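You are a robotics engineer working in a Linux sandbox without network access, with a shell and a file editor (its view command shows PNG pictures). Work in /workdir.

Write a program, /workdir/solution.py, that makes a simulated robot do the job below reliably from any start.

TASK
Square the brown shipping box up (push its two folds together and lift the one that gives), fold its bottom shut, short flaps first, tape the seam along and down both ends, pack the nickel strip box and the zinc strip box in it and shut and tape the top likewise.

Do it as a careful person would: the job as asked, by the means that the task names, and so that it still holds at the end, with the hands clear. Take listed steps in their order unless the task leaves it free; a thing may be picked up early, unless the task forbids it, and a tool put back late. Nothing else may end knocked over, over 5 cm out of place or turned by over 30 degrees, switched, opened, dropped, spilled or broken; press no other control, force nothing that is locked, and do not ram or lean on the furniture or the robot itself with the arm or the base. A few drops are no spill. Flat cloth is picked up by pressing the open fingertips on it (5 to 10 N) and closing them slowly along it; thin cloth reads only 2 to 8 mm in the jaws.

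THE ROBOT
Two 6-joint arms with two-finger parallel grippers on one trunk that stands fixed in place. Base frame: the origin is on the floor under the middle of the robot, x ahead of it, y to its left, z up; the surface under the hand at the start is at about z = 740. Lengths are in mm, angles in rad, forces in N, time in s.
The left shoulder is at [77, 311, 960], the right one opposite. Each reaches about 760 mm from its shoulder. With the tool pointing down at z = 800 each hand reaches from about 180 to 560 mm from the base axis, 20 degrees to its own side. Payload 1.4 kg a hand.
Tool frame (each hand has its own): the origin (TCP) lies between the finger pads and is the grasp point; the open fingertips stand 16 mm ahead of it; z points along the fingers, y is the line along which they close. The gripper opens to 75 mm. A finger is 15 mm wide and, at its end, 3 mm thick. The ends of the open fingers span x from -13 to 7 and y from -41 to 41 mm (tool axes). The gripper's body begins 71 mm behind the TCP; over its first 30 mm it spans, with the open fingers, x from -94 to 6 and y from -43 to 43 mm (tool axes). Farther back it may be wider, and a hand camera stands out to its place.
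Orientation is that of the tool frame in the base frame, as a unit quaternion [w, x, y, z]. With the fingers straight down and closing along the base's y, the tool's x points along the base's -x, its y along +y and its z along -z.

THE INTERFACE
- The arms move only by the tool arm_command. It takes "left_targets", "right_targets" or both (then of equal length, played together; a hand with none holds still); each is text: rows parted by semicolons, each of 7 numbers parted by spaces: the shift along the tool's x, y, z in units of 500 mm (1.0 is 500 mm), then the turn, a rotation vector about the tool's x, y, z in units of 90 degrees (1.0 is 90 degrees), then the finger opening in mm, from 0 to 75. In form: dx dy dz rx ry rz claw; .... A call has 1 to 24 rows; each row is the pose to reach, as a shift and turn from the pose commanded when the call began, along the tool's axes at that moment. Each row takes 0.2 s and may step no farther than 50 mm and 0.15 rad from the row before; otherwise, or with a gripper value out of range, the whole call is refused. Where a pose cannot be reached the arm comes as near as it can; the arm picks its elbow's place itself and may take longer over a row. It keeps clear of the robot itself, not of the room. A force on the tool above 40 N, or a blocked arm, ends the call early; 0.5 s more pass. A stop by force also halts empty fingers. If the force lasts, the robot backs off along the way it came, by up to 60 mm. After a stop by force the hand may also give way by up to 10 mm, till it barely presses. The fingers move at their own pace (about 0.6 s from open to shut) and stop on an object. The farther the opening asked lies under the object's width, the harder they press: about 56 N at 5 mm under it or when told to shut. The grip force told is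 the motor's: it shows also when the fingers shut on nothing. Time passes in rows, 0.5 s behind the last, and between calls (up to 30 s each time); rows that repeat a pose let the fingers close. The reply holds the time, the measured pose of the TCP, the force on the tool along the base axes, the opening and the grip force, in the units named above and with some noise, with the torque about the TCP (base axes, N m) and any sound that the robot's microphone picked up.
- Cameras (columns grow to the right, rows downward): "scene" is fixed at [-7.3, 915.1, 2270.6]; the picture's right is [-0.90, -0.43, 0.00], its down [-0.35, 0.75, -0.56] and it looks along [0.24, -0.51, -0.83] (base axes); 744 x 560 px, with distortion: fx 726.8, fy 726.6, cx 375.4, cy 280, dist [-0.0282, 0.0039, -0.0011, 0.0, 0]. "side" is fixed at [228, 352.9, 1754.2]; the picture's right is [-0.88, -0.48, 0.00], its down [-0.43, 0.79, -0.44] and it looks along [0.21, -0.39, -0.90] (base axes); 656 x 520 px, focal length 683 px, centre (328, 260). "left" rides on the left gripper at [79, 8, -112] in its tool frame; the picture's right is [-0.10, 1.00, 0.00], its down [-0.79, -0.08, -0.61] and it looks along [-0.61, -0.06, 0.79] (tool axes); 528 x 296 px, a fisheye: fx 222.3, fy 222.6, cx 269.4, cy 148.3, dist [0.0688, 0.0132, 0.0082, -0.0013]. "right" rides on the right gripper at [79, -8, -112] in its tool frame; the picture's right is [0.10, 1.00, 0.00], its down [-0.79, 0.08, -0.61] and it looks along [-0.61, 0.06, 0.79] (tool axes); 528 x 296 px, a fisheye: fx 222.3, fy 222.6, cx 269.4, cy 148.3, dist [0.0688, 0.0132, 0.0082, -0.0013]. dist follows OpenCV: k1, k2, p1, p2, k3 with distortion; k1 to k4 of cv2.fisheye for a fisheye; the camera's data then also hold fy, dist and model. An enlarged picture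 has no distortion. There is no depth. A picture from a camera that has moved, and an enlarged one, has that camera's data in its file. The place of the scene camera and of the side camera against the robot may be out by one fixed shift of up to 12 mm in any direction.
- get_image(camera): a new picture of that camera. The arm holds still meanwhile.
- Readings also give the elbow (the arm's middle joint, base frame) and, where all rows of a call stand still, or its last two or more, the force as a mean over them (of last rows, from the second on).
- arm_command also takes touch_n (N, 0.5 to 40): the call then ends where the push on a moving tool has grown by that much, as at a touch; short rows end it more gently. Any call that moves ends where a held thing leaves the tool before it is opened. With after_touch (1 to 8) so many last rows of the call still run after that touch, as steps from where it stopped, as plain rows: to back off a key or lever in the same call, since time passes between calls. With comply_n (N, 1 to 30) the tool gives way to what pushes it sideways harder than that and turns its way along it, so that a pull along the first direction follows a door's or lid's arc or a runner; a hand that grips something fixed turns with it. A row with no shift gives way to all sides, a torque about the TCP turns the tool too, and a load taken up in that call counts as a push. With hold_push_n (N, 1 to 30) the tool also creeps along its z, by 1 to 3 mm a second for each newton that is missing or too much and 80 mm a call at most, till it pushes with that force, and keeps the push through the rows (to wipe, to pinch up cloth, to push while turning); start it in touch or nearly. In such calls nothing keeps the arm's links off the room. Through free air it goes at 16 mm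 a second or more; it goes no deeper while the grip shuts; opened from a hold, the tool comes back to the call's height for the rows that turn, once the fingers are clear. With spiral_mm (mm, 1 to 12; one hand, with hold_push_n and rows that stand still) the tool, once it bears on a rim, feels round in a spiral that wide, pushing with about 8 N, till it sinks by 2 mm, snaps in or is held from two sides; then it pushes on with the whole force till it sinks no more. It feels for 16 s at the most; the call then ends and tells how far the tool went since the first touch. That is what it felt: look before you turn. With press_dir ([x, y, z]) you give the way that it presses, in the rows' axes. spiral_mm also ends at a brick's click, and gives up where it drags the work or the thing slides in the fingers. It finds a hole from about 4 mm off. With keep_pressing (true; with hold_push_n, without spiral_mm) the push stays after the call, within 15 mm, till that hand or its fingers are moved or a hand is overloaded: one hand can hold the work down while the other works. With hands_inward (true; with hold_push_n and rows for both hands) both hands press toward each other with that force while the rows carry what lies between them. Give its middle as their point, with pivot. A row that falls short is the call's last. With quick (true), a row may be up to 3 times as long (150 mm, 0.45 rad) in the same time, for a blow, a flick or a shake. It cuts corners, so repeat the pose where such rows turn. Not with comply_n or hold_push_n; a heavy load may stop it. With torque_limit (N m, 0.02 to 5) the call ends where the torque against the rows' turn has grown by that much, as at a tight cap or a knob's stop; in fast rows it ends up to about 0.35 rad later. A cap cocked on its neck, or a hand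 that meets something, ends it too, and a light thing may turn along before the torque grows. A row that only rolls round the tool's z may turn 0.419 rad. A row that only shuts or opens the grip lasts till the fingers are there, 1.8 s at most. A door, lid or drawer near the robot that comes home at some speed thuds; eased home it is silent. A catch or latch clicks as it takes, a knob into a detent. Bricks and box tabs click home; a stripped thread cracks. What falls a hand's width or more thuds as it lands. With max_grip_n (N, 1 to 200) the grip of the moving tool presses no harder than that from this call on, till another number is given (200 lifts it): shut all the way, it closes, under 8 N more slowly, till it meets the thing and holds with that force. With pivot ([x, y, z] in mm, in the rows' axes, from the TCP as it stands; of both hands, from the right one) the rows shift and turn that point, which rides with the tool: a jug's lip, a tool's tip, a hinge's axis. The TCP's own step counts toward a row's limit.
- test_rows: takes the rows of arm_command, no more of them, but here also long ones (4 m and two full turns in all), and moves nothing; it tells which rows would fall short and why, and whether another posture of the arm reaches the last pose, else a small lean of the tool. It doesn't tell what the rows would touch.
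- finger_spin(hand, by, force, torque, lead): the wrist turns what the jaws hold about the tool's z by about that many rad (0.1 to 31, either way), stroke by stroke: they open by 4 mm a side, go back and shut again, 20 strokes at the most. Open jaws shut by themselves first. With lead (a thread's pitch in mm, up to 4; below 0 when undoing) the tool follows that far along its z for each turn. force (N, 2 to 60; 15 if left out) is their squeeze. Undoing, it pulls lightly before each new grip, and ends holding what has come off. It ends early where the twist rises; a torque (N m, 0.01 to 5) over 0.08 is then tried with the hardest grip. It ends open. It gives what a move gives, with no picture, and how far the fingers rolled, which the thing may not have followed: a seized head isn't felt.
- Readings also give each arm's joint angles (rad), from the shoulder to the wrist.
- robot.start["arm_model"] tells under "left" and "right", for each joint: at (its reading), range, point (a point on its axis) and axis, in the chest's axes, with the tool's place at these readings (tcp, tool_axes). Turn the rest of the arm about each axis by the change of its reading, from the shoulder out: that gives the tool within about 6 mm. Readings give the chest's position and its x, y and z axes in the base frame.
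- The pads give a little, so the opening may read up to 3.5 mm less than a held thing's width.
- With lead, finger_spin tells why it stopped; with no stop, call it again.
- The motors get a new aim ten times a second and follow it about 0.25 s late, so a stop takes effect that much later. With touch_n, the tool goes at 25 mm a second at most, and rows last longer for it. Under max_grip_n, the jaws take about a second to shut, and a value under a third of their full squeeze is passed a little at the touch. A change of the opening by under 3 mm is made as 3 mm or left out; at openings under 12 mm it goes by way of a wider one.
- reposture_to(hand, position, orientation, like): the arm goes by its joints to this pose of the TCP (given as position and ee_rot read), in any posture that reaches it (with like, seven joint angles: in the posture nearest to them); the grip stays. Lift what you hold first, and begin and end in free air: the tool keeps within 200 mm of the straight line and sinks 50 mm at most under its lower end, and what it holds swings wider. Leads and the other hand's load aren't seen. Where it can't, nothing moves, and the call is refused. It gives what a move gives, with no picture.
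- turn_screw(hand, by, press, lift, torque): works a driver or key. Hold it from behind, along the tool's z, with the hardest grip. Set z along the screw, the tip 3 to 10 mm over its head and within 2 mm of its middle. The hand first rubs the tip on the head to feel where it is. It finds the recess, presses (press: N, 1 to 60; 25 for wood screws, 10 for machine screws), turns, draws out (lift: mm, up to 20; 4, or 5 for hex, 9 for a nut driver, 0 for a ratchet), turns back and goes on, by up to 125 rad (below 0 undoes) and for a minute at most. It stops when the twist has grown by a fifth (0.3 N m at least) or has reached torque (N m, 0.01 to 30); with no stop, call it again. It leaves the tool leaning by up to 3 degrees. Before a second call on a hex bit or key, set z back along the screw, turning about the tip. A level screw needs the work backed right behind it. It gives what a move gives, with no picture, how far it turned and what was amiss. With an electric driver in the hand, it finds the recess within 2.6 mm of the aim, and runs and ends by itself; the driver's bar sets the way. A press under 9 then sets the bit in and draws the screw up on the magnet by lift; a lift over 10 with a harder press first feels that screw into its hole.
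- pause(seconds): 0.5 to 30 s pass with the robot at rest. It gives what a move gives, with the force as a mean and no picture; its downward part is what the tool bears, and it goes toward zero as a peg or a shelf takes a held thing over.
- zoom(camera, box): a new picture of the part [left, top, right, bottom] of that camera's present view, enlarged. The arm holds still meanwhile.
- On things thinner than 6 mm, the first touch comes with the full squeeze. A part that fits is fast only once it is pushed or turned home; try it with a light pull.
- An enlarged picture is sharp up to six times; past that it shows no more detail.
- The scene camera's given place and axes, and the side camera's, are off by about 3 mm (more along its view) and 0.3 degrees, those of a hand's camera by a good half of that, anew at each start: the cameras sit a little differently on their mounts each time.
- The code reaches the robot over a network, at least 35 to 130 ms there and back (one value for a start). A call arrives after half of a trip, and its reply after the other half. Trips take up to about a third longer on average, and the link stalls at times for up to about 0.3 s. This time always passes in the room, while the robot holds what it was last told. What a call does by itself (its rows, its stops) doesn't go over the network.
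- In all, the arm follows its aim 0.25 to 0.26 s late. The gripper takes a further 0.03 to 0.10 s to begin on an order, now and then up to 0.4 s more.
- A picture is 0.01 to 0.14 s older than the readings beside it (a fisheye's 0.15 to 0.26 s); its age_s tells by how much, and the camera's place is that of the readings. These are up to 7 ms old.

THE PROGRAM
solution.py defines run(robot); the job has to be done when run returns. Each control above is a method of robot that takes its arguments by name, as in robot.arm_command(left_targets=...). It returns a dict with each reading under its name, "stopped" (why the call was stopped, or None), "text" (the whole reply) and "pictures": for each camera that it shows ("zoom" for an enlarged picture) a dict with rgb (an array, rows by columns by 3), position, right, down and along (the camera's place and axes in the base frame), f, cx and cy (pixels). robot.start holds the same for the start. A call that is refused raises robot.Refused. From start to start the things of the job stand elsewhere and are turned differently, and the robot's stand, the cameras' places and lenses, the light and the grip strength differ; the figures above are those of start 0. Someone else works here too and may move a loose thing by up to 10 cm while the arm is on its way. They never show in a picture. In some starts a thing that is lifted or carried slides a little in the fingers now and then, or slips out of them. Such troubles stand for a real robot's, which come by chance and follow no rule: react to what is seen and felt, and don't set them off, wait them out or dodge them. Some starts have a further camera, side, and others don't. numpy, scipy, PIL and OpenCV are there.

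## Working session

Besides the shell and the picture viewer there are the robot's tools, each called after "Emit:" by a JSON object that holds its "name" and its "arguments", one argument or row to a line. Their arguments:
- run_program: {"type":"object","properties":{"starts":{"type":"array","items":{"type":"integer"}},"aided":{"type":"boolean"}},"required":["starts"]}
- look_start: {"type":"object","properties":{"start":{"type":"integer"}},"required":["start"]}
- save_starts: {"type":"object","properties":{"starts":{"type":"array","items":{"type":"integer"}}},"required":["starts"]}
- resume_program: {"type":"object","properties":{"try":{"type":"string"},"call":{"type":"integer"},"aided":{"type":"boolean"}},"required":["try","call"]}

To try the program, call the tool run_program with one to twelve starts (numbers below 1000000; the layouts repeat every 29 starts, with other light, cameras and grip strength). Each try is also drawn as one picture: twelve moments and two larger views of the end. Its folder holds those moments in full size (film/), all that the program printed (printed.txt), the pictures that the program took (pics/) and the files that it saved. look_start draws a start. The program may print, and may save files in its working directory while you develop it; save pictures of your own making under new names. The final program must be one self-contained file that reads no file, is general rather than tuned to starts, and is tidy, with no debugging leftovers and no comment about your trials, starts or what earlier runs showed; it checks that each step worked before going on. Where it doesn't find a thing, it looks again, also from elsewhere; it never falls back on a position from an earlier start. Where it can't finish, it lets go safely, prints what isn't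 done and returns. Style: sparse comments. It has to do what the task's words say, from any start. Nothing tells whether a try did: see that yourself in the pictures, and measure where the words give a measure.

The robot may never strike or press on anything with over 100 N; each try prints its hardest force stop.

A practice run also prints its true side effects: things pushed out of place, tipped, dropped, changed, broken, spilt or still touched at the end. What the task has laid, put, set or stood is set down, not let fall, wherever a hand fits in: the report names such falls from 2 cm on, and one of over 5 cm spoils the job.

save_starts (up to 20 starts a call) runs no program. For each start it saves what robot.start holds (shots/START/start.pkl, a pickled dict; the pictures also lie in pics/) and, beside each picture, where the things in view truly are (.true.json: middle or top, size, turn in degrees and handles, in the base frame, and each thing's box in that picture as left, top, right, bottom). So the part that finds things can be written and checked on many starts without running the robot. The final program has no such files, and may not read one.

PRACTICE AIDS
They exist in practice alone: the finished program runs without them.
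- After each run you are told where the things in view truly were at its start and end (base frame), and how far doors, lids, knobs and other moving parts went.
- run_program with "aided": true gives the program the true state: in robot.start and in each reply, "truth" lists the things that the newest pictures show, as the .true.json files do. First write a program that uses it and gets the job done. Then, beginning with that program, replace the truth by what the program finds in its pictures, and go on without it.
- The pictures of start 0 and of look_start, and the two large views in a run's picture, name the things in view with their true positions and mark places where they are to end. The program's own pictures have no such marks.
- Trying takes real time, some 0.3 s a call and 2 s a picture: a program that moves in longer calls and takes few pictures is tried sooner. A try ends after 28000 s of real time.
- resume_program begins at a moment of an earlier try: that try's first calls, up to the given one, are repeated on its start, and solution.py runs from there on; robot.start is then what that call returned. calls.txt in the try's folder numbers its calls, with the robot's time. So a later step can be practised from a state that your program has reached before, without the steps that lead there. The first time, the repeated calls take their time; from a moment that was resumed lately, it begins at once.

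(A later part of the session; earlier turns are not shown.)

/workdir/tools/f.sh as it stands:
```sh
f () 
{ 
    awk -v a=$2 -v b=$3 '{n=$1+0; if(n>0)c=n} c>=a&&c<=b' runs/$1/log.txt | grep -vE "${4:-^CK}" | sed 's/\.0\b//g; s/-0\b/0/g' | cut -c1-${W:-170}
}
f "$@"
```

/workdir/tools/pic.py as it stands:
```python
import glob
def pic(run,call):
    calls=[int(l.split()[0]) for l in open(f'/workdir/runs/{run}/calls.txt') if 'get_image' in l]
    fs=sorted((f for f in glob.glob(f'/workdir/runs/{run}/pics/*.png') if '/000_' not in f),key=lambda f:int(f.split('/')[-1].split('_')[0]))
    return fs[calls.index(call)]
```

```bash
cd /workdir; cat src/j_job.py
```

```text
# ---------------------------------------------------------------- the job

SPRUNG = 78, 52  # the angles to which folded short and long flaps spring back


def apart(a, b):
    return norm(a[:2] - b[:2]), abs(wrap(a[2] - b[2], 180))


class Job(Handler):
    def __init__(self, robot):
        super().__init__(robot)
        self.taped, self.patched, self.inside, self.packed = set(), set(), {}, False
        self.aimed, self.tried = None, Counter()

    def meet(self, goals):
        """Brings the hands to where a step on the box begins, and sees that the box is still there."""
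        for arm, goal in goals.items():
            self.travel(arm, goal, hold=2)
        self.confirm_box(*self.both)

    def drag(self, x):
        """Slides and turns the flat box to its site under two fingertips."""
        site = self.sites["flat"]
        self.clear_table()
        places = sweep(x[:3], vec(*site[:2], x[2] + np.clip(wrap(site[2] - x[2]), -100, 100)), (0, -70))

        def way(arm, slant, lean, pitch):
            spot = Rz(slant - (places[0][2] + places[-1][2]) / 2) @ Y * 100 * arm.side + (0, -70, 7)
            return [Goal(from_local(place, spot), Rx(-arm.side * lean) @ Ry(-pitch) @ DOWN, 0, -4 * Z) for place in places]

        def margins(arm, *option):
            return np.r_[self.margins(arm, way(arm, *option)[::3], ("arm", "table", "box")), 35 - abs(option[0]) / 4]

        slants = {slant: {arm: best_of(product([slant], (15, 30), (0, 15, 30)), lambda o: margins(arm, *o)) for arm in self.both}
                  for slant in (0, 20, -20)}
        choice = best_of(slants.values(), lambda options: [margins(arm, *options[arm]) for arm in self.both])
        ways = {arm: way(arm, *choice[arm]) for arm in self.both}
        self.log("drag", list(choice.values()), [margins(arm, *choice[arm]).min() for arm in self.both])
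        self.meet({arm: goals[0].but(60 * Z, force=0 * Z) for arm, goals in ways.items()})
        self.expect(lies(places[-1]), lies(places[-1], 15))
        self.move({arm: [goals[0].but(force=0 * Z), goals[0]] for arm, goals in ways.items()}, step=7, hold=2)
        self.move(ways, step=12, hold=2)
        self.firm_up(*self.both)
        self.log("dragged", *[arm.lag() for arm in self.both], *[arm.goal.force for arm in self.both])
        self.move({arm: [arm.goal.but(force=0 * Z), arm.goal.but(60 * Z, force=0 * Z)] for arm in self.both})

    def open_box(self, x):
        """Pushes the two folds together, lifts the one that gives, and takes the wall past upright to spring back square."""
        left, right = self.both

        def go(a=None, b=None, **options):
            self.move({arm: framed(x, goals) for arm, goals in ((left, a), (right, b)) if goals}, **options)

        def check(most):
            lags = [Rz(-x[2]) @ arm.lag() for arm in self.both]
            self.log("  lags", *lags)
            if lags[0][1] < -most or lags[0][2] > 10 or lags[1][1] > most or lags[1][2] < -most:
                raise Trouble("a fingertip has slipped off its fold")
            if lags[1][1] < -48:
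                go(b=[lifter(-225, 70), lifter(-235, 33), lifter(-240, 8), lifter(-255, 8)], step=10)
                raise Trouble("the fold does not give")

        self.sites["flat"], shear = x[:3], x[3]
        self.clear_table()
        start = lifter(-251, 3, 0) if shear < 7 else rising_wall(shear).but(vec(0, -22, -6), force=0 * Z)
        self.meet({left: framed(x, backstop(50)), right: framed(x, start.but(47 * Z))})
        self.expect(*(lies(x, angle) for angle in (90, FLAT, 18, 40, 65)))
        go(backstop(3, 0, 2), start.but(force=-2 * Z * (shear < 7)), step=7, hold=2)
        if shear < 7:
            floor = to_local(x, right.point(start.at))[2]
            go(b=[lifter(-249, floor + 5, 0), lifter(-216, floor + 4, 0)], step=5)
            fold = to_local(x, right.point(start.at))[1]
            x, shear = np.r_[from_local(x, (fold + 235) * Y)[:2], x[2]], 13
            self.log("fold", floor, fold, to_local(x, left.point(left.goal.at)))
            stop = to_local(x, left.goal.p)[1] - 111
            go(backstop(6).but((stop + 12) * Y), lifter(-243, 16, 0))  # a fold that has ridden up drops back
            self.grip(right, 7)
            go(backstop(3, 0, 2).but((stop + 4) * Y), lifter(-239, 5, force=(0, 0, -2)), step=5, hold=2)
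            go(backstop(3, 6, 4).but(stop * Y), lifter(-235, 5, force=(0, 8, -2)), step=0.4)
            check(16)
            go(backstop(3, 8, 5).but(stop * Y), lifter(-235, 33, force=(0, 8, 0)), step=5, hold=2)
            check(18)
            go(backstop(3, 24, 5).but(stop * Y), lifter(-235, 33, force=(0, 24, -2.4)), hold=3)
            check(24)
            self.wait(5)
        stop = to_local(x, left.goal.p)[1] - 111
        for angles in np.array_split(np.linspace(shear, 90, 24)[1:], 5):
            go([backstop(3, max(wall_push(a), 3), 5).but(stop * Y) for a in angles], [rising_wall(a) for a in angles], step=10, hold=0)
            check(45)
        go([backstop(3).but(stop * Y), backstop(38).but(30 * Y), backstop(133).but(130 * Y)])
        go(b=on_fold(90, 4), hold=2)
        go(b=[on_fold(a, 4) if a < 112 else on_fold(a, 0, 132) for a in range(95, 141, 5)], hold=3)
        self.wait(5)
        go(b=[*(on_fold(a) for a in range(135, 109, -5)), on_fold(100, 0, 160), on_fold(90, 0, 190)])

    def trim_square(self, x):
        """Rocks the box by its upper fold until it stands square."""
        goal = 90 + np.clip((90 - x[3]) * 1.2, -25, 25)
        self.meet({self.right: framed(x, on_fold(x[3], 0, 175))})
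        self.expect(lies(x, 90), lies(x, x[3]))
        self.move({self.right: framed(x, [on_fold(x[3], 0, 150), on_fold(x[3], 4)])}, step=8, hold=2)
        self.move({self.right: framed(x, [on_fold(a, 4) for a in np.linspace(x[3], goal, 6)])}, step=8, hold=4)
        self.move({self.right: framed(x, [on_fold((goal + 90) / 2, 0, 150), on_fold(90, 0, 190)])}, step=8)

    def stand_up(self, x):
        arm, site = self.right, self.sites["bottom flaps"]
        self.meet({arm: framed(x, HOOKING[0])})
        self.expect(stands("bottom", site), lies(x, 90))
        self.move({arm: framed(x, HOOKING[1:3])}, step=15)
        self.move({arm: framed(x, HOOKING[3:])}, step=10)
        self.grip(arm, 0)
        self.check_grip(arm, "box")
        *carry, down, away = raising(x[:3], crosswise(site))
        self.move({arm: carry}, step=20)
        self.move({arm: down}, step=5, hold=2)
        self.grip(arm, 40)
        self.move({arm: away})

    def aim_for(self, site, x):
        """The site, moved against the miss of the last try at it."""
        if self.aimed is not None and np.less(apart(x, self.aimed), (15, 5)).all():
            site = site[:3] + np.r_[self.aimed[:2] - x[:2], wrap(self.aimed[2] - x[2], 180)] * 0.6
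        self.aimed = site[:3]
        return self.aimed

    def shift_box(self, site, x):
        """Takes the standing box by a long flap and turns it to a site."""
        def way(option):
            _, side, roll, turn, pitch = option
            return [framed(place, round_long(side, roll, pitch), RIM[self.up]) for place in sweep(x[:3], vec(site[0], site[1], turn))]

        def margins(option):
            goals = way(option)
            return [self.margins(option[0], goals[::2] + [goals[0].but(70 * Z), goals[-1].but(70 * Z)], MOVABLE),
                    60 - abs(option[3] - x[2]) / 4 - abs(option[4]) / 2]

        site = self.aim_for(site, x)
        nearest = x[2] + wrap(site[2] - x[2], 180)
        turns = {nearest, nearest - 180 * np.sign(nearest - x[2])} if abs(nearest - x[2]) > 60 else {nearest}
        option = best_of(product(self.both, (-1, 1), (0, 180), turns, (0, 15, 30, -12)), margins)
        self.log("shift", option[0].name, option[1:], np.min(margins(option)[0]))
        arm, goals = option[0], way(option)
        self.meet({arm: goals[0].but(70 * Z)})
        self.expect((self.up, np.r_[site[:2], option[3], x[3:]]), (self.up, x))
        self.move({arm: goals[0]}, step=20, hold=2)
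        self.grip(arm, 0)
        self.check_grip(arm, "box")
        self.move({arm: [goal.but(10 * Z, gap=0) for goal in goals] + [goals[-1].but(-Z, gap=0)]}, step=15, hold=2)
        self.grip(arm, 40)
        self.move({arm: arm.goal.but(70 * Z)})

    def straighten(self, x):
        """Bends back a long flap that leans in and would stop the short ones."""
        def way(roll, pitch):
            grip = round_long(side, roll, pitch).but(-35 * sin(lean) * side * Y, gap=60)
            bent = [round_long(side, roll, pitch, bend).but(gap=0, force=-4 * Z) for bend in (3, min(0.8 * lean + 6, 35))]
            return framed(x, [grip.but(70 * Z), grip, *bent], RIM[self.up])

        side, lean = 1 if x[6] > x[4] else -1, max(x[4], x[6])
        arm, *option = best_of(product(self.both, (0, 180), (0, 15, 30, -12)),
                               lambda o: [self.margins(o[0], way(*o[1:]), MOVABLE), 60 - abs(o[2]) / 2])
        above, grip, upright, bent = way(*option)
        self.log("straighten", arm.name, option, side, lean)
        self.meet({arm: above})
        self.expect((self.up, np.where(np.arange(8) == 5 + side, 0, x)), (self.up, x))
        self.move({arm: grip}, step=20, hold=2)
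        self.grip(arm, 0)
        self.check_grip(arm, "box")
        self.move({arm: [upright, bent]}, step=5, turn=0.05)
        self.wait(8)
        self.move({arm: upright.but(force=0 * Z)}, step=5, turn=0.05)
        self.grip(arm, 40)
        self.move({arm: arm.goal.but(70 * Z)})

    def fold_short(self, x):
        """Bends both short flaps far in, so that they spring back no farther than to nearly shut."""
        def way(arm, *poses):
            least = flap_angle(x, Rz(frame[2]) @ Y * arm.side) - 10
            goals = [on_short(arm.side, radius, angle, force * (angle > least), *lean) for radius, angle, force, *lean in poses]
            return framed(frame, goals, RIM[self.up])

        def go(*poses, step):
            self.move({arm: way(arm, *poses) for arm in self.both}, step=step)

        frame = crosswise(x)
        self.meet({arm: way(arm, (95, -35, 0))[0] for arm in self.both})
        self.expect(*((self.up, np.r_[x[:5], a, x[6], b]) for a, b in product((SPRUNG[0], 0), repeat=2)))
        go((66, -25, 0), (62, -10, 0), step=15)
        go((60, 0, 0), (60, 15, 2), (60, 30, 3), (60, 45, 3.5), (60, 60, 4), step=8)
        go((56, 75, 4, 30), (56, 90, 4, 30), (52, 105, 5, 22), (52, 123, 5, 22), (52, 140, 5, 22), step=8)
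        self.wait(60)
        go(*((52, angle, 0, 25) for angle in (120, 100, 80, 60, 30)), (100, 0, 0, 25), step=15)

    def expect_shut(self, x):
        self.expect(*(stands(self.up, x, SPRUNG[0], angle) for angle in (90, SPRUNG[1], 20)))

    def follow_box(self, frame, angle):
        """The frame of the box after it has slid aside under fingers that hold its long flaps at an angle."""
        fit = self.fit_box(*stands(self.up, frame, SPRUNG[0], angle), [self.look(who) for who in self.eyes])
        aside = to_local(frame, np.r_[fit.x[:2], 0])[1] * (fit.score > 0.5)
        return np.r_[from_local(frame, aside * Y)[:2], frame[2]], aside

    def fold_long(self, x):
        """Shuts the long flaps; one that is caught on a short flap follows after the other has pressed that down."""
        def way(arm, *poses):
            return framed(frame, [on_long(arm.side, *pose) for pose in poses], height)

        def go(*poses):
            self.move({arm: way(arm, *poses) for arm in self.both}, step=6, hold=3)

        def span():
            return norm(self.left.point() - self.right.point())

        frame, height = lengthwise(x), RIM[self.up]
        angles = {arm: np.clip(flap_angle(x, Rz(frame[2]) @ Y * arm.side), 0, 60) for arm in self.both}
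        fresh = min(angles.values()) < 25
        self.meet({arm: way(arm, (95, angles[arm] - 35))[0] for arm in self.both})
        self.expect_shut(x)
        self.move({arm: way(arm, (68, angles[arm] - 25), (64, angles[arm] - 10)) for arm in self.both}, step=15)
        if max(angles.values()) < 25:
            go((62, 0, 0), (62, 15, 5), (62, 22, 7))
            self.log("long", span())
            if span() > 104:  # both have met the short flaps, which give way slowly
                go((60, 20, 12))
                for i in range(90):
                    if span() < 92:
                        break
                    self.wait(4)
                else:
                    self.expect(stands(self.up, x), stands(self.up, x, SPRUNG[0]))
                    raise Trouble("the short flaps are in the way")
                self.log("waited", i * 4, span())
            go((60, 33, 7))
            frame, aside = self.follow_box(frame, 35)
            self.log("aside", aside, span())
            angles = {arm: 33 + 1.3 * aside * arm.side for arm in self.both}
        order = sorted(self.both, key=angles.get, reverse=True)
        for arms in [order] if angles[order[0]] - angles[order[1]] < 15 else [order[:1], order[1:]]:
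            poses = (62, 15, 5), (62, 22, 7), (60, 35, 7), (58, 45, 7), (55, 60, 6), (52, 75, 6), (50, 90, 7 if len(arms) > 1 else 10)
            self.move({arm: way(arm, *(pose for pose in poses if pose[1] > angles[arms[-1]])) for arm in arms}, step=6, hold=3)
        self.wait(30 if fresh else 3)
        frame = self.follow_box(frame, 90)[0]
        self.log("shut", *[to_local(frame, arm.point(), height) for arm in self.both])
        self.expect_shut(frame)
        if not all(-11 < arm.point()[2] - height < 15 for arm in self.both):
            raise Trouble("the long flaps are not shut")
        self.note_box(*stands(self.up, frame, 90, 90))

    def hold_shut(self):
        """Lays the left fingertip across both long flaps, to free the right hand."""
        left, right = self.both
        x, height = self.places["box"], RIM[self.up]
        self.move({left: framed(x, [on_long(1, 54, 70), on_long(1, 54, 45), holding(-70, 10, 62), holding(-70, -9, 52)], height)}, step=15)
        self.move({left: framed(x, [holding(-70, -9, 30), holding(-70, -9, 10, 4), holding(-70, -9, 0, 9)], height)}, step=8, hold=2)
        self.move({left: left.goal.but(force=-HOLD * Z), right: [right.goal.but(force=0 * Z), framed(x, on_long(-1, 70, 45), height)]}, step=15)
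        self.log("held", to_local(x, left.point(), height))
        if left.point()[2] < height - 12:
            raise Trouble("the fingertip has slipped between the flaps")

    def seal(self, x):
        left, right = self.both
        self.fold_long(x)
        self.hold_shut()
        self.attempt(self.take_gun, self.sites[self.up][3], arms=[right])
        taper = Taper(self)
        try:
            whole = taper.run()
        except Trouble:
            taper.give_up()
            raise
        finally:
            self.expect_shut(self.places["box"])
        self.log("whole", whole)
        if whole or self.up in self.patched:
            self.taped.add(self.up)
        self.patched.add(self.up)
        self.move({left: [left.goal.but(force=0 * Z), left.goal.but(50 * Z, force=0 * Z)]})
        self.put_down(right, self.places["gun"])

    def carry_box(self, x, start, way, state):
        """Takes the box between two fingertips on its long walls, and leads them through places and heights."""
        x, half, bias = lengthwise(x), 73, np.zeros(3)

        def goals(place, z, out=0, squeeze=9):
            return {arm: framed(place, pinching(arm.side, -8, 0, half + out, squeeze), z).but(bias * arm.side) for arm in self.both}

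        def span():
            return norm(self.left.point(self.left.goal.at) - self.right.point(self.right.goal.at))

        self.meet(goals(x, start + 110, 45, 0))
        self.expect(state, *self.expected)
        self.move(goals(x, start, 25, 0), step=20)
        self.move(goals(x, start, 5, 0), step=10)
        self.move(goals(x, start, -5, 0), step=4)
        self.move(goals(x, start, -5), hold=2)
        half = span() / 2
        x = np.r_[x[:2] + np.mean([arm.lag() @ Rz(x[2])[:, 1] for arm in self.both]) * Rz(x[2])[:2, 1], x[2]]
        self.log("pinch", half, x)
        way = np.array([(*x, start), *way])
        for a, b in zip(way, way[1:]):
            for *place, z in np.linspace(a, b, pieces(norm((b - a) * (1, 1, 2, 1)) / 16) + 1)[1:]:
                self.move(goals(place, z), step=8, turn=0.07, hold=0)
                uneven, across = (self.left.lag() - self.right.lag()) / 2 + bias, Rz(place[2])[:, 1]
                bias = np.clip(bias - 0.6 * (uneven - across * (uneven @ across)), -25, 25)
                if span() < 2 * half - 15:
                    raise Trouble("the box has slipped from the fingers")
            self.log("swing", b, span() - 2 * half, bias)
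        self.move(goals(place, z, 0, 0), step=5)
        self.move(goals(place, z, 25, 0), step=5)
        self.move(goals(place, z + 130, 50, 0))

    def slide_box(self, site, x):
        """Slides a box that has no upright flap to be taken by."""
        site, height = self.aim_for(site, x), min(RIM[self.up] - 40, 820)
        turned = x[2] + wrap(site[2] - x[2], 180)
        self.carry_box(x, height, [(*site, height)], (self.up, np.r_[site[:2], turned, x[3:]]))

    def turn_over(self, x):
        """Lifts the box low on its walls, so that it swings over, and sets it down."""
        site, below = self.sites["landing"], 84
        start, radius, over, middle = RIM["bottom"] + 2 - below, np.hypot(110, below), site - (52, 0, 0), (x[0], *site[1:])
        way = [(*middle, start), (*middle, 935), (*over, 935), (*over, TABLE + radius * cos(20))]
        way += [(*(over + radius * (sin(a) - sin(20)) * X), TABLE - 2 + radius * cos(a)) for a in (35, 45, 52.6)]
        self.carry_box(x, start, way, stands("top", site))

    def pack(self, x):
        """Sets the next strip box down across the box's floor."""
        def way(turn):
            goal = framed(place, on_strip(turn, 0, OFF_CENTRE), TABLE + 2 * CARD).but(gap=0)
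            return [self.eased(arm, goal.but(lift * Z)) for lift in range(175, 50, -20)] + [goal]

        def margins(goals):
            return [self.margins(arm, goals[::3] + goals[-1:], ("table", *MOVABLE)), 40 + 100 * (goals[0].R[2, 2] ** 2 - 1)]

        arm, x = self.left, lengthwise(x)
        inside = {**self.inside, **self.contents(x)}
        missing = [name for name in STRIPS if name not in inside]
        self.packed = not missing
        if self.packed:
            return
        name, along = missing[0], -33 if sum(inside.values()) > 0 else 33
        place = np.r_[from_local(x, along * X)[:2], x[2]]
        *goals, goal = best_of(map(way, (90, -90)), margins)
        self.log("pack", name, margins(goals + [goal]), goal.R[:, 0])
        self.find_loose(name)
        if not self.within_reach(name):
            self.stow(name, self.obstacles["box"])
            self.find_loose(name)
        self.take_strip(name, self.places[name], {(0, OFF_CENTRE, 0): 45})
        self.meet({arm: goals[0]})
        self.check_grip(arm, name)
        self.firm_up(arm)
        try:
            self.move({arm: [g.but(force=arm.goal.force) for g in goals]}, step=15)
            self.set_down(arm, goal, gap=60)
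            self.inside[name] = along
        finally:
            self.move({arm: [g.but(gap=None) for g in goals[::-1] if g.p[2] > arm.goal.p[2]]}, step=15)

    def at_site(self, x, name, margins):
        """Whether the work meant for the named site can be done where the box is."""
        site = self.sites[name]
        here = np.r_[x[:2], x[2] if self.up == "side" else site[2] + wrap(x[2] - site[2], 180), site[3:]]
        self.log("site", name, site, worst(margins(here)), worst(margins(site)))
        self.tried[name] += 1
        return worst(margins(here)) > min(worst(margins(site)) - 4, 14) - 3 * max(self.tried[name] - 2, 0) ** 2 and apart(here, site)[0] < 45

    def next_step(self, x):
        """What is to be done next, going by how the box stands."""
        up = self.up
        if up == "side":
            if x[3] < 25 and not self.at_site(x, "flat", lambda x: self.squaring_margins(np.r_[x, self.sites["bottom flaps"][:2]])):
                return self.drag,
            return (self.open_box if x[3] < 70 else self.trim_square if abs(x[3] - 90) > 2.5 else self.stand_up),
        if up in self.taped and min(x[4], x[6]) > 64:
            return (self.turn_over,) if up == "bottom" else None
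        self.taped.discard(up)
        if up == "top" and not self.packed:
            return self.pack,
        step, name, margins, mover = self.seal, up, self.sealing_margins, self.shift_box
        if max(x[4], x[6]) > 25 and self.tried["seal", up]:
            mover = self.slide_box
        elif min(x[5], x[7]) < 55 and self.tried["fold_short", up] < 4:
            if max(x[4], x[6]) > (3 if self.tried["fold_short", up] else 5) and self.tried["straighten", up] < 4:
                return self.straighten,
            step, name, margins = self.fold_short, up + " flaps", self.short_flap_margins
        if not self.at_site(x, name, partial(margins, end=up)):
            return mover, self.sites[name]
        self.tried[name] = 0
        return step,

    def work(self):
        troubles = 0
        while troubles < 12:
            try:
                x = self.find_box()
                step = self.next_step(x)
                if step is None:
                    return
                key = step[0].__name__, self.up
                self.tried[key] += 1
                if self.tried[key] > (7 if step[0] == self.seal else 10):
                    break
                self.log("STEP", step[0].__name__, self.up)
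                step[0](*step[1:], x)
            except Trouble as trouble:
                troubles += 1
                self.log("TROUBLE", trouble)
                self.attempt(self.recover)
        raise Trouble("a step keeps failing")

    def unfinished(self):
        steps = {"squaring the box up": self.up != "side", "shutting and taping the bottom": "bottom" in self.taped,
                 "packing the strip boxes": self.packed, "shutting and taping the top": "top" in self.taped}
        return [step for step, done in steps.items() if not done] or ["putting the gun back"]


def run(robot):
    job = Job(robot)
    try:
        job.attempt(job.survey)
        job.plan_sites()
        job.work()
        job.attempt(job.return_gun)
        job.park()
        print("The box is packed and taped.")
    except (Trouble, robot.Refused) as trouble:
        print("Not done: %s (%s)." % (", ".join(job.unfinished()), trouble))
        job.let_go()
```

```bash
cd /workdir; cat src/i_tape.py src/h_hand.py
```

```text
# ---------------------------------------------------------------- taping

PRESS, HOLD = 7.5, 13  # on the gun's roller, and on the flaps beside it


class Taper:
    """One pass of the gun: up the far wall, along the seam and down the near wall."""

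    def __init__(self, job):
        self.job, self.height = job, RIM[job.up]
        self.offset, self.side, self.touching = np.zeros(3), 0, False

    def roller(self):
        arm = self.job.right
        return to_local(self.job.places["box"], arm.point(roller_in(arm.grip)), self.height) - self.offset

    def at(self, way, out=0, press=0, **options):
        return taping(self.job.right.grip, way, out, **options).but(force=press * track(way)[1])

    def on_box(self, goal):
        def freedom(goal):
            q, slack = self.job.right.solve(goal)
            return min(3.5 * slack, self.job.right.fold(q), 28)

        turned = [goal.but(self.offset + self.side * Y, R=goal.R @ Ry(-angle)) for angle in np.arange(0, 7, 0.25)]
        return max(framed(self.job.places["box"], turned, self.height), key=freedom)

    def go(self, *goals, **options):
        """Moves the gun, while the left fingertip holds the box against its push."""
        left, right = self.job.both
        goals = [self.on_box(goal) for goal in goals]
        self.job.move({right: goals, left: [left.goal.but(force=-goal.force * (0.6, 0.6, 0) - HOLD * Z) for goal in goals]}, **options)

    def look(self, closely=True):
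        """Follows the gun in the jaws, the box on the table and the hand's place over the box."""
        job, arm = self.job, self.job.right
        job.watch_grip(closely)
        job.watch_box()
        x, wrist = job.places["box"], arm.point(vec(-44, 0, -150))
        box = placed(box_shape(job.up, x), np.eye(3), -wrist)
        fit = Fit(lambda d: placed(box, rot(rad(d[3:])), wrist + d[:3]), np.zeros(6), (6, 6, 6, 1.5, 1.5, 1.5),
                  [job.look_near(arm)], "card", reaches=(16, 12, 8, 6, 4, 3, 3), spacing=5)
        if fit.score > 0.7 and fit.matched > 35:
            self.offset = Rz(-x[2]) @ (fit.x[:3] + cross(rad(fit.x[3:]), arm.point(roller_in(arm.grip)) - wrist))
            self.offset[1] *= 0.9 if job.up == "bottom" else 0.35  # the low box shows few edges
        job.sight = fit.score, fit.matched, self.offset
        job.offset = self.offset

    def land(self, way):
        self.look()
        aimed, self.touching = way, True
        for out, press in ((9, 0), (7, 0), (0, 2), (0, 4.5), (0, PRESS)):
            self.go(self.at(aimed, out, press), step=10)
            aimed += 0.6 * np.clip(way - way_of(self.roller()), -10, 10)
            self.side -= 0.7 * self.roller()[1] * (press == 0)
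        self.job.log("land", way, self.roller(), self.side, self.job.probe(self.height), self.job.sounds[-8:])

    def roll(self, stop):
        """Rolls on in short steps, pressing and steering; tells whether tape was heard to come off the roll."""
        job, arm = self.job, self.job.right
        on, normal, tangent = track(stop)
        pull, steer, rips = 0.8, 0, job.sounds.count("rip")
        for i in range(100):
            if i % 6 == 5 or abs(self.roller()[1]) > 8:
                self.look(closely=False)
            self.offset = self.offset + 0.6 * normal * ((self.roller() - on) @ normal)
            p = self.roller()
            way = stop + (p - on) @ tangent
            if abs(self.offset @ normal) > 27 or abs(p[1]) > 20:
                raise Trouble("the roller has left the seam")
            if way >= stop or pull > 3 and way > CORNER + 22:
                job.log("rolled", i, job.sounds.count("rip") - rips, way, job.probe(self.height))
                self.go(self.at(way, 2), hold=0)
                return job.sounds.count("rip") > rips
            self.side, steer = np.clip(self.side - 0.2 * p[1], -10, 10), 0.7 * steer + 0.3 * np.clip(0.7 * p[1], -4, 4)
            here, ahead = (self.at(w, steer=steer).but(force=PRESS * normal + pull * tangent) for w in (way, way + 4))
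            arm.goal = self.on_box(here)
            arm.q = arm.solve(arm.goal)[0]
            self.go(ahead, hold=0)
            moved = (self.roller() - p) @ tangent
            pull = np.clip(pull + np.clip((4 - moved) * (0.1 if moved < 4 else 0.2), -2, 0.4), -0.5, 5)
            job.trace(i, way, p[1], job.sounds.count("rip"), pull, self.height, True)
        raise Trouble("the roller does not move on")

    def cut(self, way, slope=40):
        """Tips the gun onto its blade; tells whether the tape was heard to part."""
        self.job.sounds = ""
        for slope in np.arange(slope, slope + 30, 4):
            self.go(self.at(way, 0, 4, slope=slope))
            if "snap" in self.job.sounds:
                self.job.log("cut", slope)
                return True
        return False

    def run(self):
        """Tells whether the tape went all the way in one piece."""
        job, at, go = self.job, self.at, self.go
        job.travel(job.right, self.on_box(at(-CORNER, 25).but(40 * Z)), hold=2)
        self.look()
        go(at(-CORNER, 15), at(FIRST, 11), step=12, hold=2)
        job.sounds = ""
        self.land(FIRST)
        if not self.roll(-CORNER - 16) and "rip" not in job.sounds:
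            raise Trouble("the tape does not stick to the box")
        job.sounds = ""
        go(*(at(way, 13) for way in (-CORNER, -112, -99, -88)), step=10, hold=2)
        self.land(-88)
        aside = [holding(-70, -9, 0), holding(-70, 0, 25), holding(-50, 50, 25), holding(0, 50, 15), holding(0, 50, 0, HOLD)]
        job.move({job.left: framed(job.places["box"], aside, self.height)}, step=15)
        if not self.roll(82):
            raise Trouble("no tape comes off the roll")
        go(*(at(way, 9) for way in (90, 99, 112, CORNER, CORNER + 15)), step=10, hold=2)
        self.offset[1] *= 0.3
        self.land(CORNER + 15)
        whole = "snap" not in job.sounds
        whole &= self.roll(LAST)
        self.cut(LAST)
        self.touching = False
        go(at(LAST, 12, slope=52), at(CORNER, 15, slope=55), at(CORNER, 0, slope=55).but(70 * Z), step=12)
        return whole

    def give_up(self):
        """Takes the gun off the box from where it is."""
        arm = self.job.right
        if holds(arm, "gun") and self.touching:
            normal = Rz(self.job.places["box"][2]) @ track(way_of(self.roller()))[1]
            arm.resync()
            self.job.move({arm: [arm.goal.but(-15 * normal), arm.goal.but(-15 * normal + 70 * Z)]}, step=12)


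# ---------------------------------------------------------------- handling loose things

GAPS = {"gun": (15, 28), "nickel": (32, 63), "zinc": (32, 63), "box": (0.5, 8)}
MASSES = {"gun": vec(0.5, 31.5, 4.5, 29), "nickel": vec(0.15, 0, 0, 18), "zinc": vec(0.15, 0, 0, 18)}  # kg, and where
OFF_CENTRE = -30  # of the grip on a strip box, so that the palm fits between the walls


def holds(arm, name):
    return GAPS[name][0] < arm.gap < GAPS[name][1]


class Handler(Planner):
    gun_home = None

    def attempt(self, step, *arguments, arms=None):
        """Does a step, backing off and beginning it anew when it goes wrong."""
        for _ in range(2):
            try:
                return step(*arguments)
            except Trouble as trouble:
                self.log("retry", trouble)
                self.recover(*(arms or ()))
        return step(*arguments)

    def recover(self, *arms):
        """Takes the hands off the work and puts back what they hold."""
        for arm in arms or self.both[::-1]:
            if arm.load and not holds(arm, arm.load):
                self.note(arm.load, np.r_[arm.point()[:2], self.places[arm.load][2]])
                arm.unload()
            arm.resync()
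            if arm.load:
                self.move({arm: arm.goal.but(30 * Z)}, step=15)
                self.put_down(arm, self.places[arm.load])
                continue
            if arm.goal.gap == 0 and arm.gap > 1:
                self.grip(arm, min(arm.gap + 25, 75))
            if arm.goal.p[2] < 960:
                self.move({arm: arm.goal.but(50 * Z - 35 * arm.goal.R[:, 2])}, step=15)

    def let_go(self):
        for arm in self.both[::-1]:
            with suppress(Trouble, self.robot.Refused):
                try:
                    self.recover(arm)
                except Trouble:
                    arm.unload()
                    self.grip(arm, 75)
                    self.recover(arm)
                self.park(arm)

    def check_grip(self, arm, name):
        if not holds(arm, name):
            raise Trouble("the %s is not in the %s hand" % (name, arm.name))

    def approach(self, arm, name, x, grip, *others):
        """Goes to a grip by way of a last look; returns where the thing lies."""
        self.travel(arm, framed(x, grip.but(-70 * grip.R[:, 2])), hold=2)
        fit = self.fit_loose(name, [self.look(who) for who in (arm, *others)], x)
        if not fit.good or norm(fit.x[:2] - x[:2]) > 12:
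            raise Trouble("the %s has been moved" % name)
        self.move({arm: framed(fit.x, [grip.but(-35 * grip.R[:, 2]), grip])}, step=15, hold=2)
        self.log("at", name, arm.lag())
        self.grip(arm, 0)
        self.check_grip(arm, name)
        self.places[name] = fit.x
        return fit.x

    def lift(self, arm, name, grip, height):
        arm.load, arm.grip, arm.mass, arm.held = name, grip, MASSES[name][0], in_hand(LOOSE[name][1], grip)
        arm.mass_at = grip.R.T @ (MASSES[name][1:] - grip.p)
        del self.obstacles[name]
        self.move({arm: arm.goal.but(height * Z)}, step=15, hold=2)
        self.check_grip(arm, name)

    def set_down(self, arm, goal, gap=75):
        self.move({arm: goal.but(20 * Z, gap=0)}, step=12, hold=2)
        self.firm_up(arm)
        down = goal.but(-5 * Z, gap=0, force=arm.goal.force)
        try:
            self.move({arm: down}, step=4, hold=2)
        except Trouble:  # the touch itself may stop the arm
            self.move({arm: down}, step=2, hold=2)
        if arm.load == "gun" and arm.lag()[2] > 14:  # its head has drooped in the jaws
            self.move({arm: arm.goal.but(force=arm.goal.force - 7 * Z)}, hold=3)
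            self.move({arm: arm.goal.but(force=arm.goal.force + 7 * Z)})
        self.log("down", arm.lag(), arm.goal.force)
        self.check_grip(arm, arm.load)
        if arm.lag()[2] > (35 if arm.load == "gun" else 22):
            raise Trouble("the %s does not go down" % arm.load)
        arm.unload()
        self.move({arm: arm.goal.but()})
        self.grip(arm, gap)

    def put_down(self, arm, x):
        name, goal = arm.load, framed(x, arm.grip)
        if name != "gun" or arm.goal.tcp[2] > TABLE + 100:
            self.travel(arm, goal.but((110 if name == "gun" else 55) * Z, gap=0))
        self.set_down(arm, goal)
        self.note(name, x)
        self.move({arm: arm.goal.but(-70 * goal.R[:, 2], force=0 * Z)}, step=15)

    def strip_margins(self, name, x, grip):
        goals = framed(x, [grip.but(-back * grip.R[:, 2]) for back in (0, 35, 70)])
        return np.r_[self.margins(self.left, goals, ("arm", "table", name, "box")[:3 + (self.up == "side")]) + 15,
                     self.margins(self.left, goals, {"arm", *self.obstacles} - {"shelf"})[len(goals):] * 2 - 10]

    def best_turn(self, name, x, *grip):
        return max((self.strip_margins(name, x, on_strip(turn, *grip)).min(), turn) for turn in (0, 180))

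    def within_reach(self, name):
        return self.best_turn(name, self.places[name], 0, OFF_CENTRE)[0] > 22

    def take_strip(self, name, x, grips):
        """Picks a strip box up by the best of some grips, each a pitch, a place along it and a roll with a margin of its own."""
        def margins(option):
            turn, grip = option
            return [self.strip_margins(name, x, on_strip(turn, *grip)), 40 - np.abs(grip) @ (0.5, 0.2, 0.8), grips[grip]]

        turn, grip = best_of(product((0, 180), grips), margins)
        self.log("take", name, turn, grip, margins((turn, grip))[0].min(), grips[grip])
        self.approach(self.left, name, x, on_strip(turn, *grip))
        self.lift(self.left, name, on_strip(turn, *grip[:2]), 50)
        return grip[:2]

    def stow(self, name, area):
        """Moves a strip box out of an area, if possible to where the left hand can take it from straight above."""
        def room(spot):
            blocks = on_table(STRIP, spot)
            clear = distance(corners(blocks), area).min()
            return [min(clear + 15, 3 * clear), self.room(blocks, ("arm", "box", "shelf", name)) - 15, self.support(spot, (50, 26)) + 20]

        def margins(spot):
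            return [*room(spot), max(self.best_turn(name, spot, pitch)[0] for pitch in (0, 12, -12)),
                    max(self.best_turn(name, spot, 0, OFF_CENTRE)[0], 5)]

        x = self.find_loose(name)
        spots = [vec(*spot) for spot in product(range(210, 600, 25), np.arange(self.bounds[1, 1] - 40, -60, -25), (0, 90))]
        spot = best_of(sorted(spots, key=lambda spot: -worst(room(spot)))[:60], margins)
        self.log("stow", name, spot, margins(spot), margins(x))
        if worst(margins(spot)) > worst(margins(x)) + 3:
            placing = {grip: self.best_turn(name, spot, *grip) for grip in product((0, 10, -10, 20, -18, 30), (0, -25, 25))}
            grip = self.take_strip(name, x, {(*grip, roll): placing[grip][0] for grip in placing for roll in (0, 10, -10, 18, -18)})
            self.left.grip = on_strip(placing[grip][1], *grip)
            self.put_down(self.left, spot)

    def clear_table(self):
        area = self.work_area()
        for name in sorted(STRIPS, key=lambda name: -self.places[name][1]):
            if distance(corners(on_table(STRIP, self.places[name])), area).min() < 8 or not self.within_reach(name):
                self.attempt(self.stow, name, area)
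                self.park(self.left)

    def grasp_gun(self, x, lean, height):
        arm, grip = self.right, on_handle(lean)
        x = self.approach(arm, "gun", x, grip, "scene")
        self.gun_home = x if self.gun_home is None else self.gun_home
        self.grasp, self.slide = grip, np.zeros(6)
        seen = self.see_gun()
        self.slide = seen * (abs(seen[4]) < 3)
        self.seated = self.slide * (abs(seen[2]) < 10)  # so little is the camera's own error
        self.lift(arm, "gun", grip, height)

    def shift_gun(self, x, place):
        self.grasp_gun(x, best_of(range(0, 31, 2), lambda lean: [lean * 2 + 15, *(self.gun_margins(p, lean) for p in (x, place))]), 20)
        self.put_down(self.right, place)

    def take_gun(self, lean):
        """Takes the gun by its handle, after laying it farther out if the hand has no room to lean."""
        def margins(place):
            return [self.gun_margins(place, lean), self.room(on_table(GUN, place), ("gun", "shelf")) + 10,
                    self.support(place, (60, 50)) + 20, 55 - norm(place - x) / 8]

        x = self.find_loose("gun")
        if self.gun_margins(x, lean).min() < 28:
            self.shift_gun(x, best_of([x + (dx, dy, 0) for dx in range(-100, 181, 20) for dy in (-40, 0, 40)], margins))
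            x = self.find_loose("gun")
        self.grasp_gun(x, lean, 120)

    def return_gun(self):
        for _ in range(3):
            x = self.find_loose("gun")
            if norm(x[:2] - self.gun_home[:2]) < 30 and abs(wrap(x[2] - self.gun_home[2])) < 15:
                return
            self.shift_gun(x, self.gun_home)
        raise Trouble("the gun is not back in its place")

    def see_gun(self, closely=False):
        """How the gun sits in the jaws, as the hand's camera shows it."""
        def fit(turn, *reaches):
            start = self.slide + (0, 0, -0.8 * turn, 0, turn, 0)
            return Fit(lambda x: carried(GUN_NEAR, slid(self.grasp, x), *self.right.pose()), start * (abs(turn) > 6), (4, 2, 4, 0.5, 3, 1.2),
                       [view], "gun", reaches=(*reaches, 4, 3, 2), spacing=2, start=start)

        view = self.look_near(self.right, [self.right])
        fits = [fit(0)]
        if fits[0].score < 0.8 or closely:
            fits += [fit(turn, 12, 8, 6) for turn in (0, 4, -4, 9, 17, 25)]
        best = max(fits, key=lambda f: f.score + 0.06 * (f is fits[0]) - (f.matched > 200))
        self.seen = best.score, best.x
        return best.x if best.score > (0.76 if best.x[4] < 13 else 0.48) and best.matched > 50 else self.slide

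    def watch_grip(self, closely=False):
        """Allows for the gun's slide in the jaws."""
        arm = self.right
        self.check_grip(arm, "gun")
        self.slide = self.see_gun(closely)
        now = slid(self.grasp, self.slide - self.seated)
        if norm(self.grasp.R @ (roller_in(now) - roller_in(arm.grip)) / (10, 10, 8)) > 1:
            arm.grip = now
        if abs(self.slide[4] - self.seated[4]) > 10:
            raise Trouble("the gun has turned in the jaws")
```

```bash
cd /workdir; tools/f.sh 114_start141 178 285 | head -90
```

```text
180 box bottom (444.8,-179.6,-8.3,86.9,0.7,77.2,0.9,77.6) 0.88 230
180 box bottom (426.7,-158,76.6,93.3,-4.3,77.7,1.2,77.6) 0.39 113
     T front(457,-107,856) yaw 171 tilt 90 shear 87 B 86/86/0/-1 T 0/0/0/1
180 site bottom (444.4,-179.6,-8.3,31.2) 11.5 11.5
180 STEP seal bottom
185 confirm (-1.7,1.1,0.1) 0.93 [[72 77] [68 69] [111 123]]
187 long 101.4
191 box bottom (442.9,-167.8,-10.2,87.2,25.2,76.7,44.4,78) 0.84 174
191 aside 11.5 86.4
197 box bottom (447.3,-149.3,-10.5,87.3,90,77.7,90,78) 0.64 101
197 shut (0.4,12.7,-3.2) (-3,-65.9,-1.8)
200 held (-71.6,-3.3,-19.2)
200 TROUBLE the fingertip has slipped between the flaps
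209 box bottom (451.8,-120.1,-8.8,89,89,78.2,90,71.4) 0.63 192
209 box bottom (451.3,-121.3,-9.3,88.4,17.2,79.9,56.4,72.7) 0.85 280
209 box bottom (450.8,-122.5,-9.6,88.7,16.3,77.6,28.1,78) 0.77 245
     T front(467,-44,856) yaw 170 tilt 90 shear 87 B 89/87/53/8 T 0/0/9/0
209 site bottom (444.4,-179.6,-8.3,31.2) -4.1 11.5
209 STEP slide_box bottom
214 confirm (2.5,2.3,0.3) 0.78 [[42 67] [42 49] [98 116]]
218 pinch 69.1 (451.2,-121.9,-9.3)
222 swing (444.4,-179.6,-8.3,820) 0.44 (-2,0.3,-5.4)
232 box bottom (450.1,-181.8,-6.7,87.6,12.8,80.4,52.7,72.7) 0.87 304
232 box bottom (450.2,-170.4,-2.5,82.8,37.2,79.7,65,72.7) 0.40 117
     T front(461,-106,856) yaw 173 tilt 90 shear 87 B 89/87/53/8 T 0/0/8/0
232 site bottom (444.4,-179.6,-8.3,31.2) 5.4 11.5
232 STEP slide_box bottom
237 confirm (0.6,0.2,0.3) 0.84 [[43 66] [62 68] [118 133]]
241 pinch 69.3 (450,-182.7,-6.7)
242 swing (440.9,-178.2,-9.3,820) 0.18 (-3.9,0.6,-3.3)
252 box bottom (443.6,-180.5,-9.7,88,11.9,80.9,52.4,72.7) 0.80 280
252 box bottom (443.7,-180.6,-9.7,88,11.9,80.9,52.5,72.7) 0.81 282
     T front(459,-105,856) yaw 170 tilt 90 shear 88 B 89/86/53/8 T 0/0/8/0
252 site bottom (444.4,-179.6,-8.3,31.2) 10.5 11.5
252 STEP seal bottom
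257 confirm (0.4,2.7,0.3) 0.78 [[38 66] [60 67] [95 114]]
264 box bottom (444.2,-168.6,-9.6,87.1,90,77.7,90.9,78) 0.60 96
264 shut (-2,23.6,-3.7) (0.9,-63.6,-1.5)
267 held (-71.2,-2.6,-21.2)
267 TROUBLE the fingertip has slipped between the flaps
276 box bottom (445.2,-176.9,-3.6,92.7,88.5,78,88.2,78) 0.15 41
276 box bottom (443.3,-174.5,-7.4,95.1,51.5,78,65.1,78) 0.16 48
276 box bottom (443.9,-172.9,-4.3,92.4,15.7,78,20,78) 0.16 50
276 box bottom (458.9,1.5,-8.3,92.6,94.3,77.7,89.3,77.9) 0.31 107
276 box bottom (458.9,1.5,-8.3,92.6,94.3,77.7,89.3,77.9) 0.31 107
276 box bottom (462.7,12.1,-21.4,94.5,91.5,77.1,89.6,77.8) 0.26 82
276 box bottom (458,0.7,-5.5,92,90,78.4,77.4,77.8) 0.38 144
276 box bottom (423.6,-123.6,-87.4,93.3,46.2,78,42.1,78) 0.17 54
276 box bottom (446.7,-99.4,-1.3,87,60.9,78.6,53.6,78) 0.27 89
276 box bottom (441.1,-95.5,-34.9,102.2,29.1,78,58.3,78) 0.09 31
276 box bottom (446.6,-98.1,1.6,84.7,63,78.4,47.9,78) 0.32 115
276 box bottom (425.9,-96.5,-89.9,84.5,26.7,78,11.1,78) 0.18 61
276 box bottom (447.1,-93.5,-4.6,89.6,21.9,78.2,16.1,78) 0.27 88
276 box bottom (447.8,-69.3,-31,99.6,17.9,78.6,24.2,78.1) 0.21 62
276 box bottom (444,-88.7,17.7,82.1,27.5,77.7,20.9,78) 0.19 64
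283 box bottom (465.2,7.7,-7.5,88.3,92.4,79.7,91.6,80) 0.45 190
283 box bottom (458.3,-90,3.9,94.5,45.2,78.2,49.6,78) 0.12 44
283 box bottom (458.6,-90.1,-1.2,98,10.3,78.2,32.2,78) 0.14 53
283 box bottom (467.8,12.5,-7.9,88.2,90.2,75.4,91.7,66.9) 0.41 165
283 box bottom (467.8,12.5,-7.9,88.2,90.2,75.4,91.7,66.9) 0.41 165
283 box bottom (468.1,23.5,-20.9,95.6,95,71.6,89.2,59) 0.36 142
283 box bottom (467.1,21.4,4.4,81.8,89.7,71.7,82.8,76.2) 0.30 116
283 box bottom (446.9,39.6,78.2,92,68.4,77.9,72.7,61.9) 0.37 143
283 box bottom (467.1,28.8,4,78.5,60.5,63.2,52.5,72.7) 0.26 102
283 box bottom (466.8,22.6,-17.8,92.3,67.9,68.9,57.3,65.8) 0.30 120
283 box bottom (465.8,38,20.2,77.9,62.2,67.5,50.3,70.3) 0.23 95
283 box bottom (469.6,19.8,-7.5,90.1,23.7,77.7,0.6,78) 0.46 174
283 box bottom (469.8,22.3,-6.9,89.7,23.6,78.1,4.7,78) 0.43 165
283 box bottom (471.5,24.7,-15.3,94.3,15.8,78.5,15.1,78) 0.34 132
283 box bottom (470,21.9,-1.2,86.2,30.6,77.6,10.4,78) 0.37 140
     T front(473,53,767) yaw 172 tilt 16 shear 88 B 89/86/52/8 T 0/0/8/0
283 TROUBLE the box was not found as it should be
```

```bash
cd /workdir; ls runs/114_start141 | head -20; ls runs/114_start141/pics | wc -l; ls runs/114_start141/film
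```

```text
calls.txt
ck_121.pkl
ck_139.pkl
ck_157.pkl
ck_173.pkl
ck_202.pkl
ck_225.pkl
ck_245.pkl
ck_269.pkl
ck_283.pkl
ck_297.pkl
ck_311.pkl
ck_325.pkl
ck_339.pkl
ck_353.pkl
ck_367.pkl
ck_381.pkl
ck_395.pkl
ck_42.pkl
ck_90.pkl
302
00_0s.png
01_74s.png
02_185s.png
03_266s.png
04_453s.png
05_573s.png
06_659s.png
07_802s.png
08_939s.png
09_1000s.png
10_1064s.png
11_1115s.png
```

```bash
cd /workdir; cat tools/pics.py; grep -n "get_image" runs/114_start141/calls.txt | awk '$1+0>=176 && $1+0<=215' | head -30; sed -n 183,203p runs/114_start141/calls.txt | cut -c1-200
```

```text
import sys,cv2,numpy as np
sys.path.insert(0,'/workdir/tools')
from pic import pic
run=sys.argv[1];cols=int(sys.argv[2]);ims=[]
for c in map(int,sys.argv[3:]):
    im=cv2.imread(pic(run,c));h=296 if cols<4 else 222;w=528 if cols<4 else 396
    if im.shape[0]>400: im=im[60:480]
    im=cv2.resize(im,(w,h),interpolation=cv2.INTER_AREA);im=cv2.convertScaleAbs(im,alpha=1.3);cv2.putText(im,str(c),(4,14),0,.5,(0,255,255));ims.append(im)
ims+=[ims[0]*0]*(-len(ims)%cols)
cv2.imwrite('/workdir/view/b.png',np.vstack([np.hstack(ims[i:i+cols]) for i in range(0,len(ims),cols)]))
177:177 446.4 s get_image
180:180 453.1 s get_image
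183:183 460.8 s get_image
184:184 460.9 s get_image
185:185 461.0 s get_image
189:189 467.4 s get_image
190:190 467.5 s get_image
191:191 467.7 s get_image
195:195 506.8 s get_image
196:196 506.9 s get_image
197:197 507.1 s get_image
204:204 523.4 s get_image
206:206 527.8 s get_image
209:209 534.1 s get_image
212:212 542.4 s get_image
213:213 542.5 s get_image
214:214 542.6 s get_image
183 460.8 s get_image
184 460.9 s get_image
185 461.0 s get_image
186 463.0 s arm_command
187 465.6 s arm_command
188 467.2 s arm_command
189 467.4 s get_image
190 467.5 s get_image
191 467.7 s get_image
192 471.6 s arm_command
193 476.0 s arm_command
194 506.7 s pause
195 506.8 s get_image
196 506.9 s get_image
197 507.1 s get_image
198 511.4 s arm_command
199 514.0 s arm_command
200 516.5 s arm_command
201 518.5 s arm_command
202 521.0 s arm_command
203 523.3 s arm_command
```

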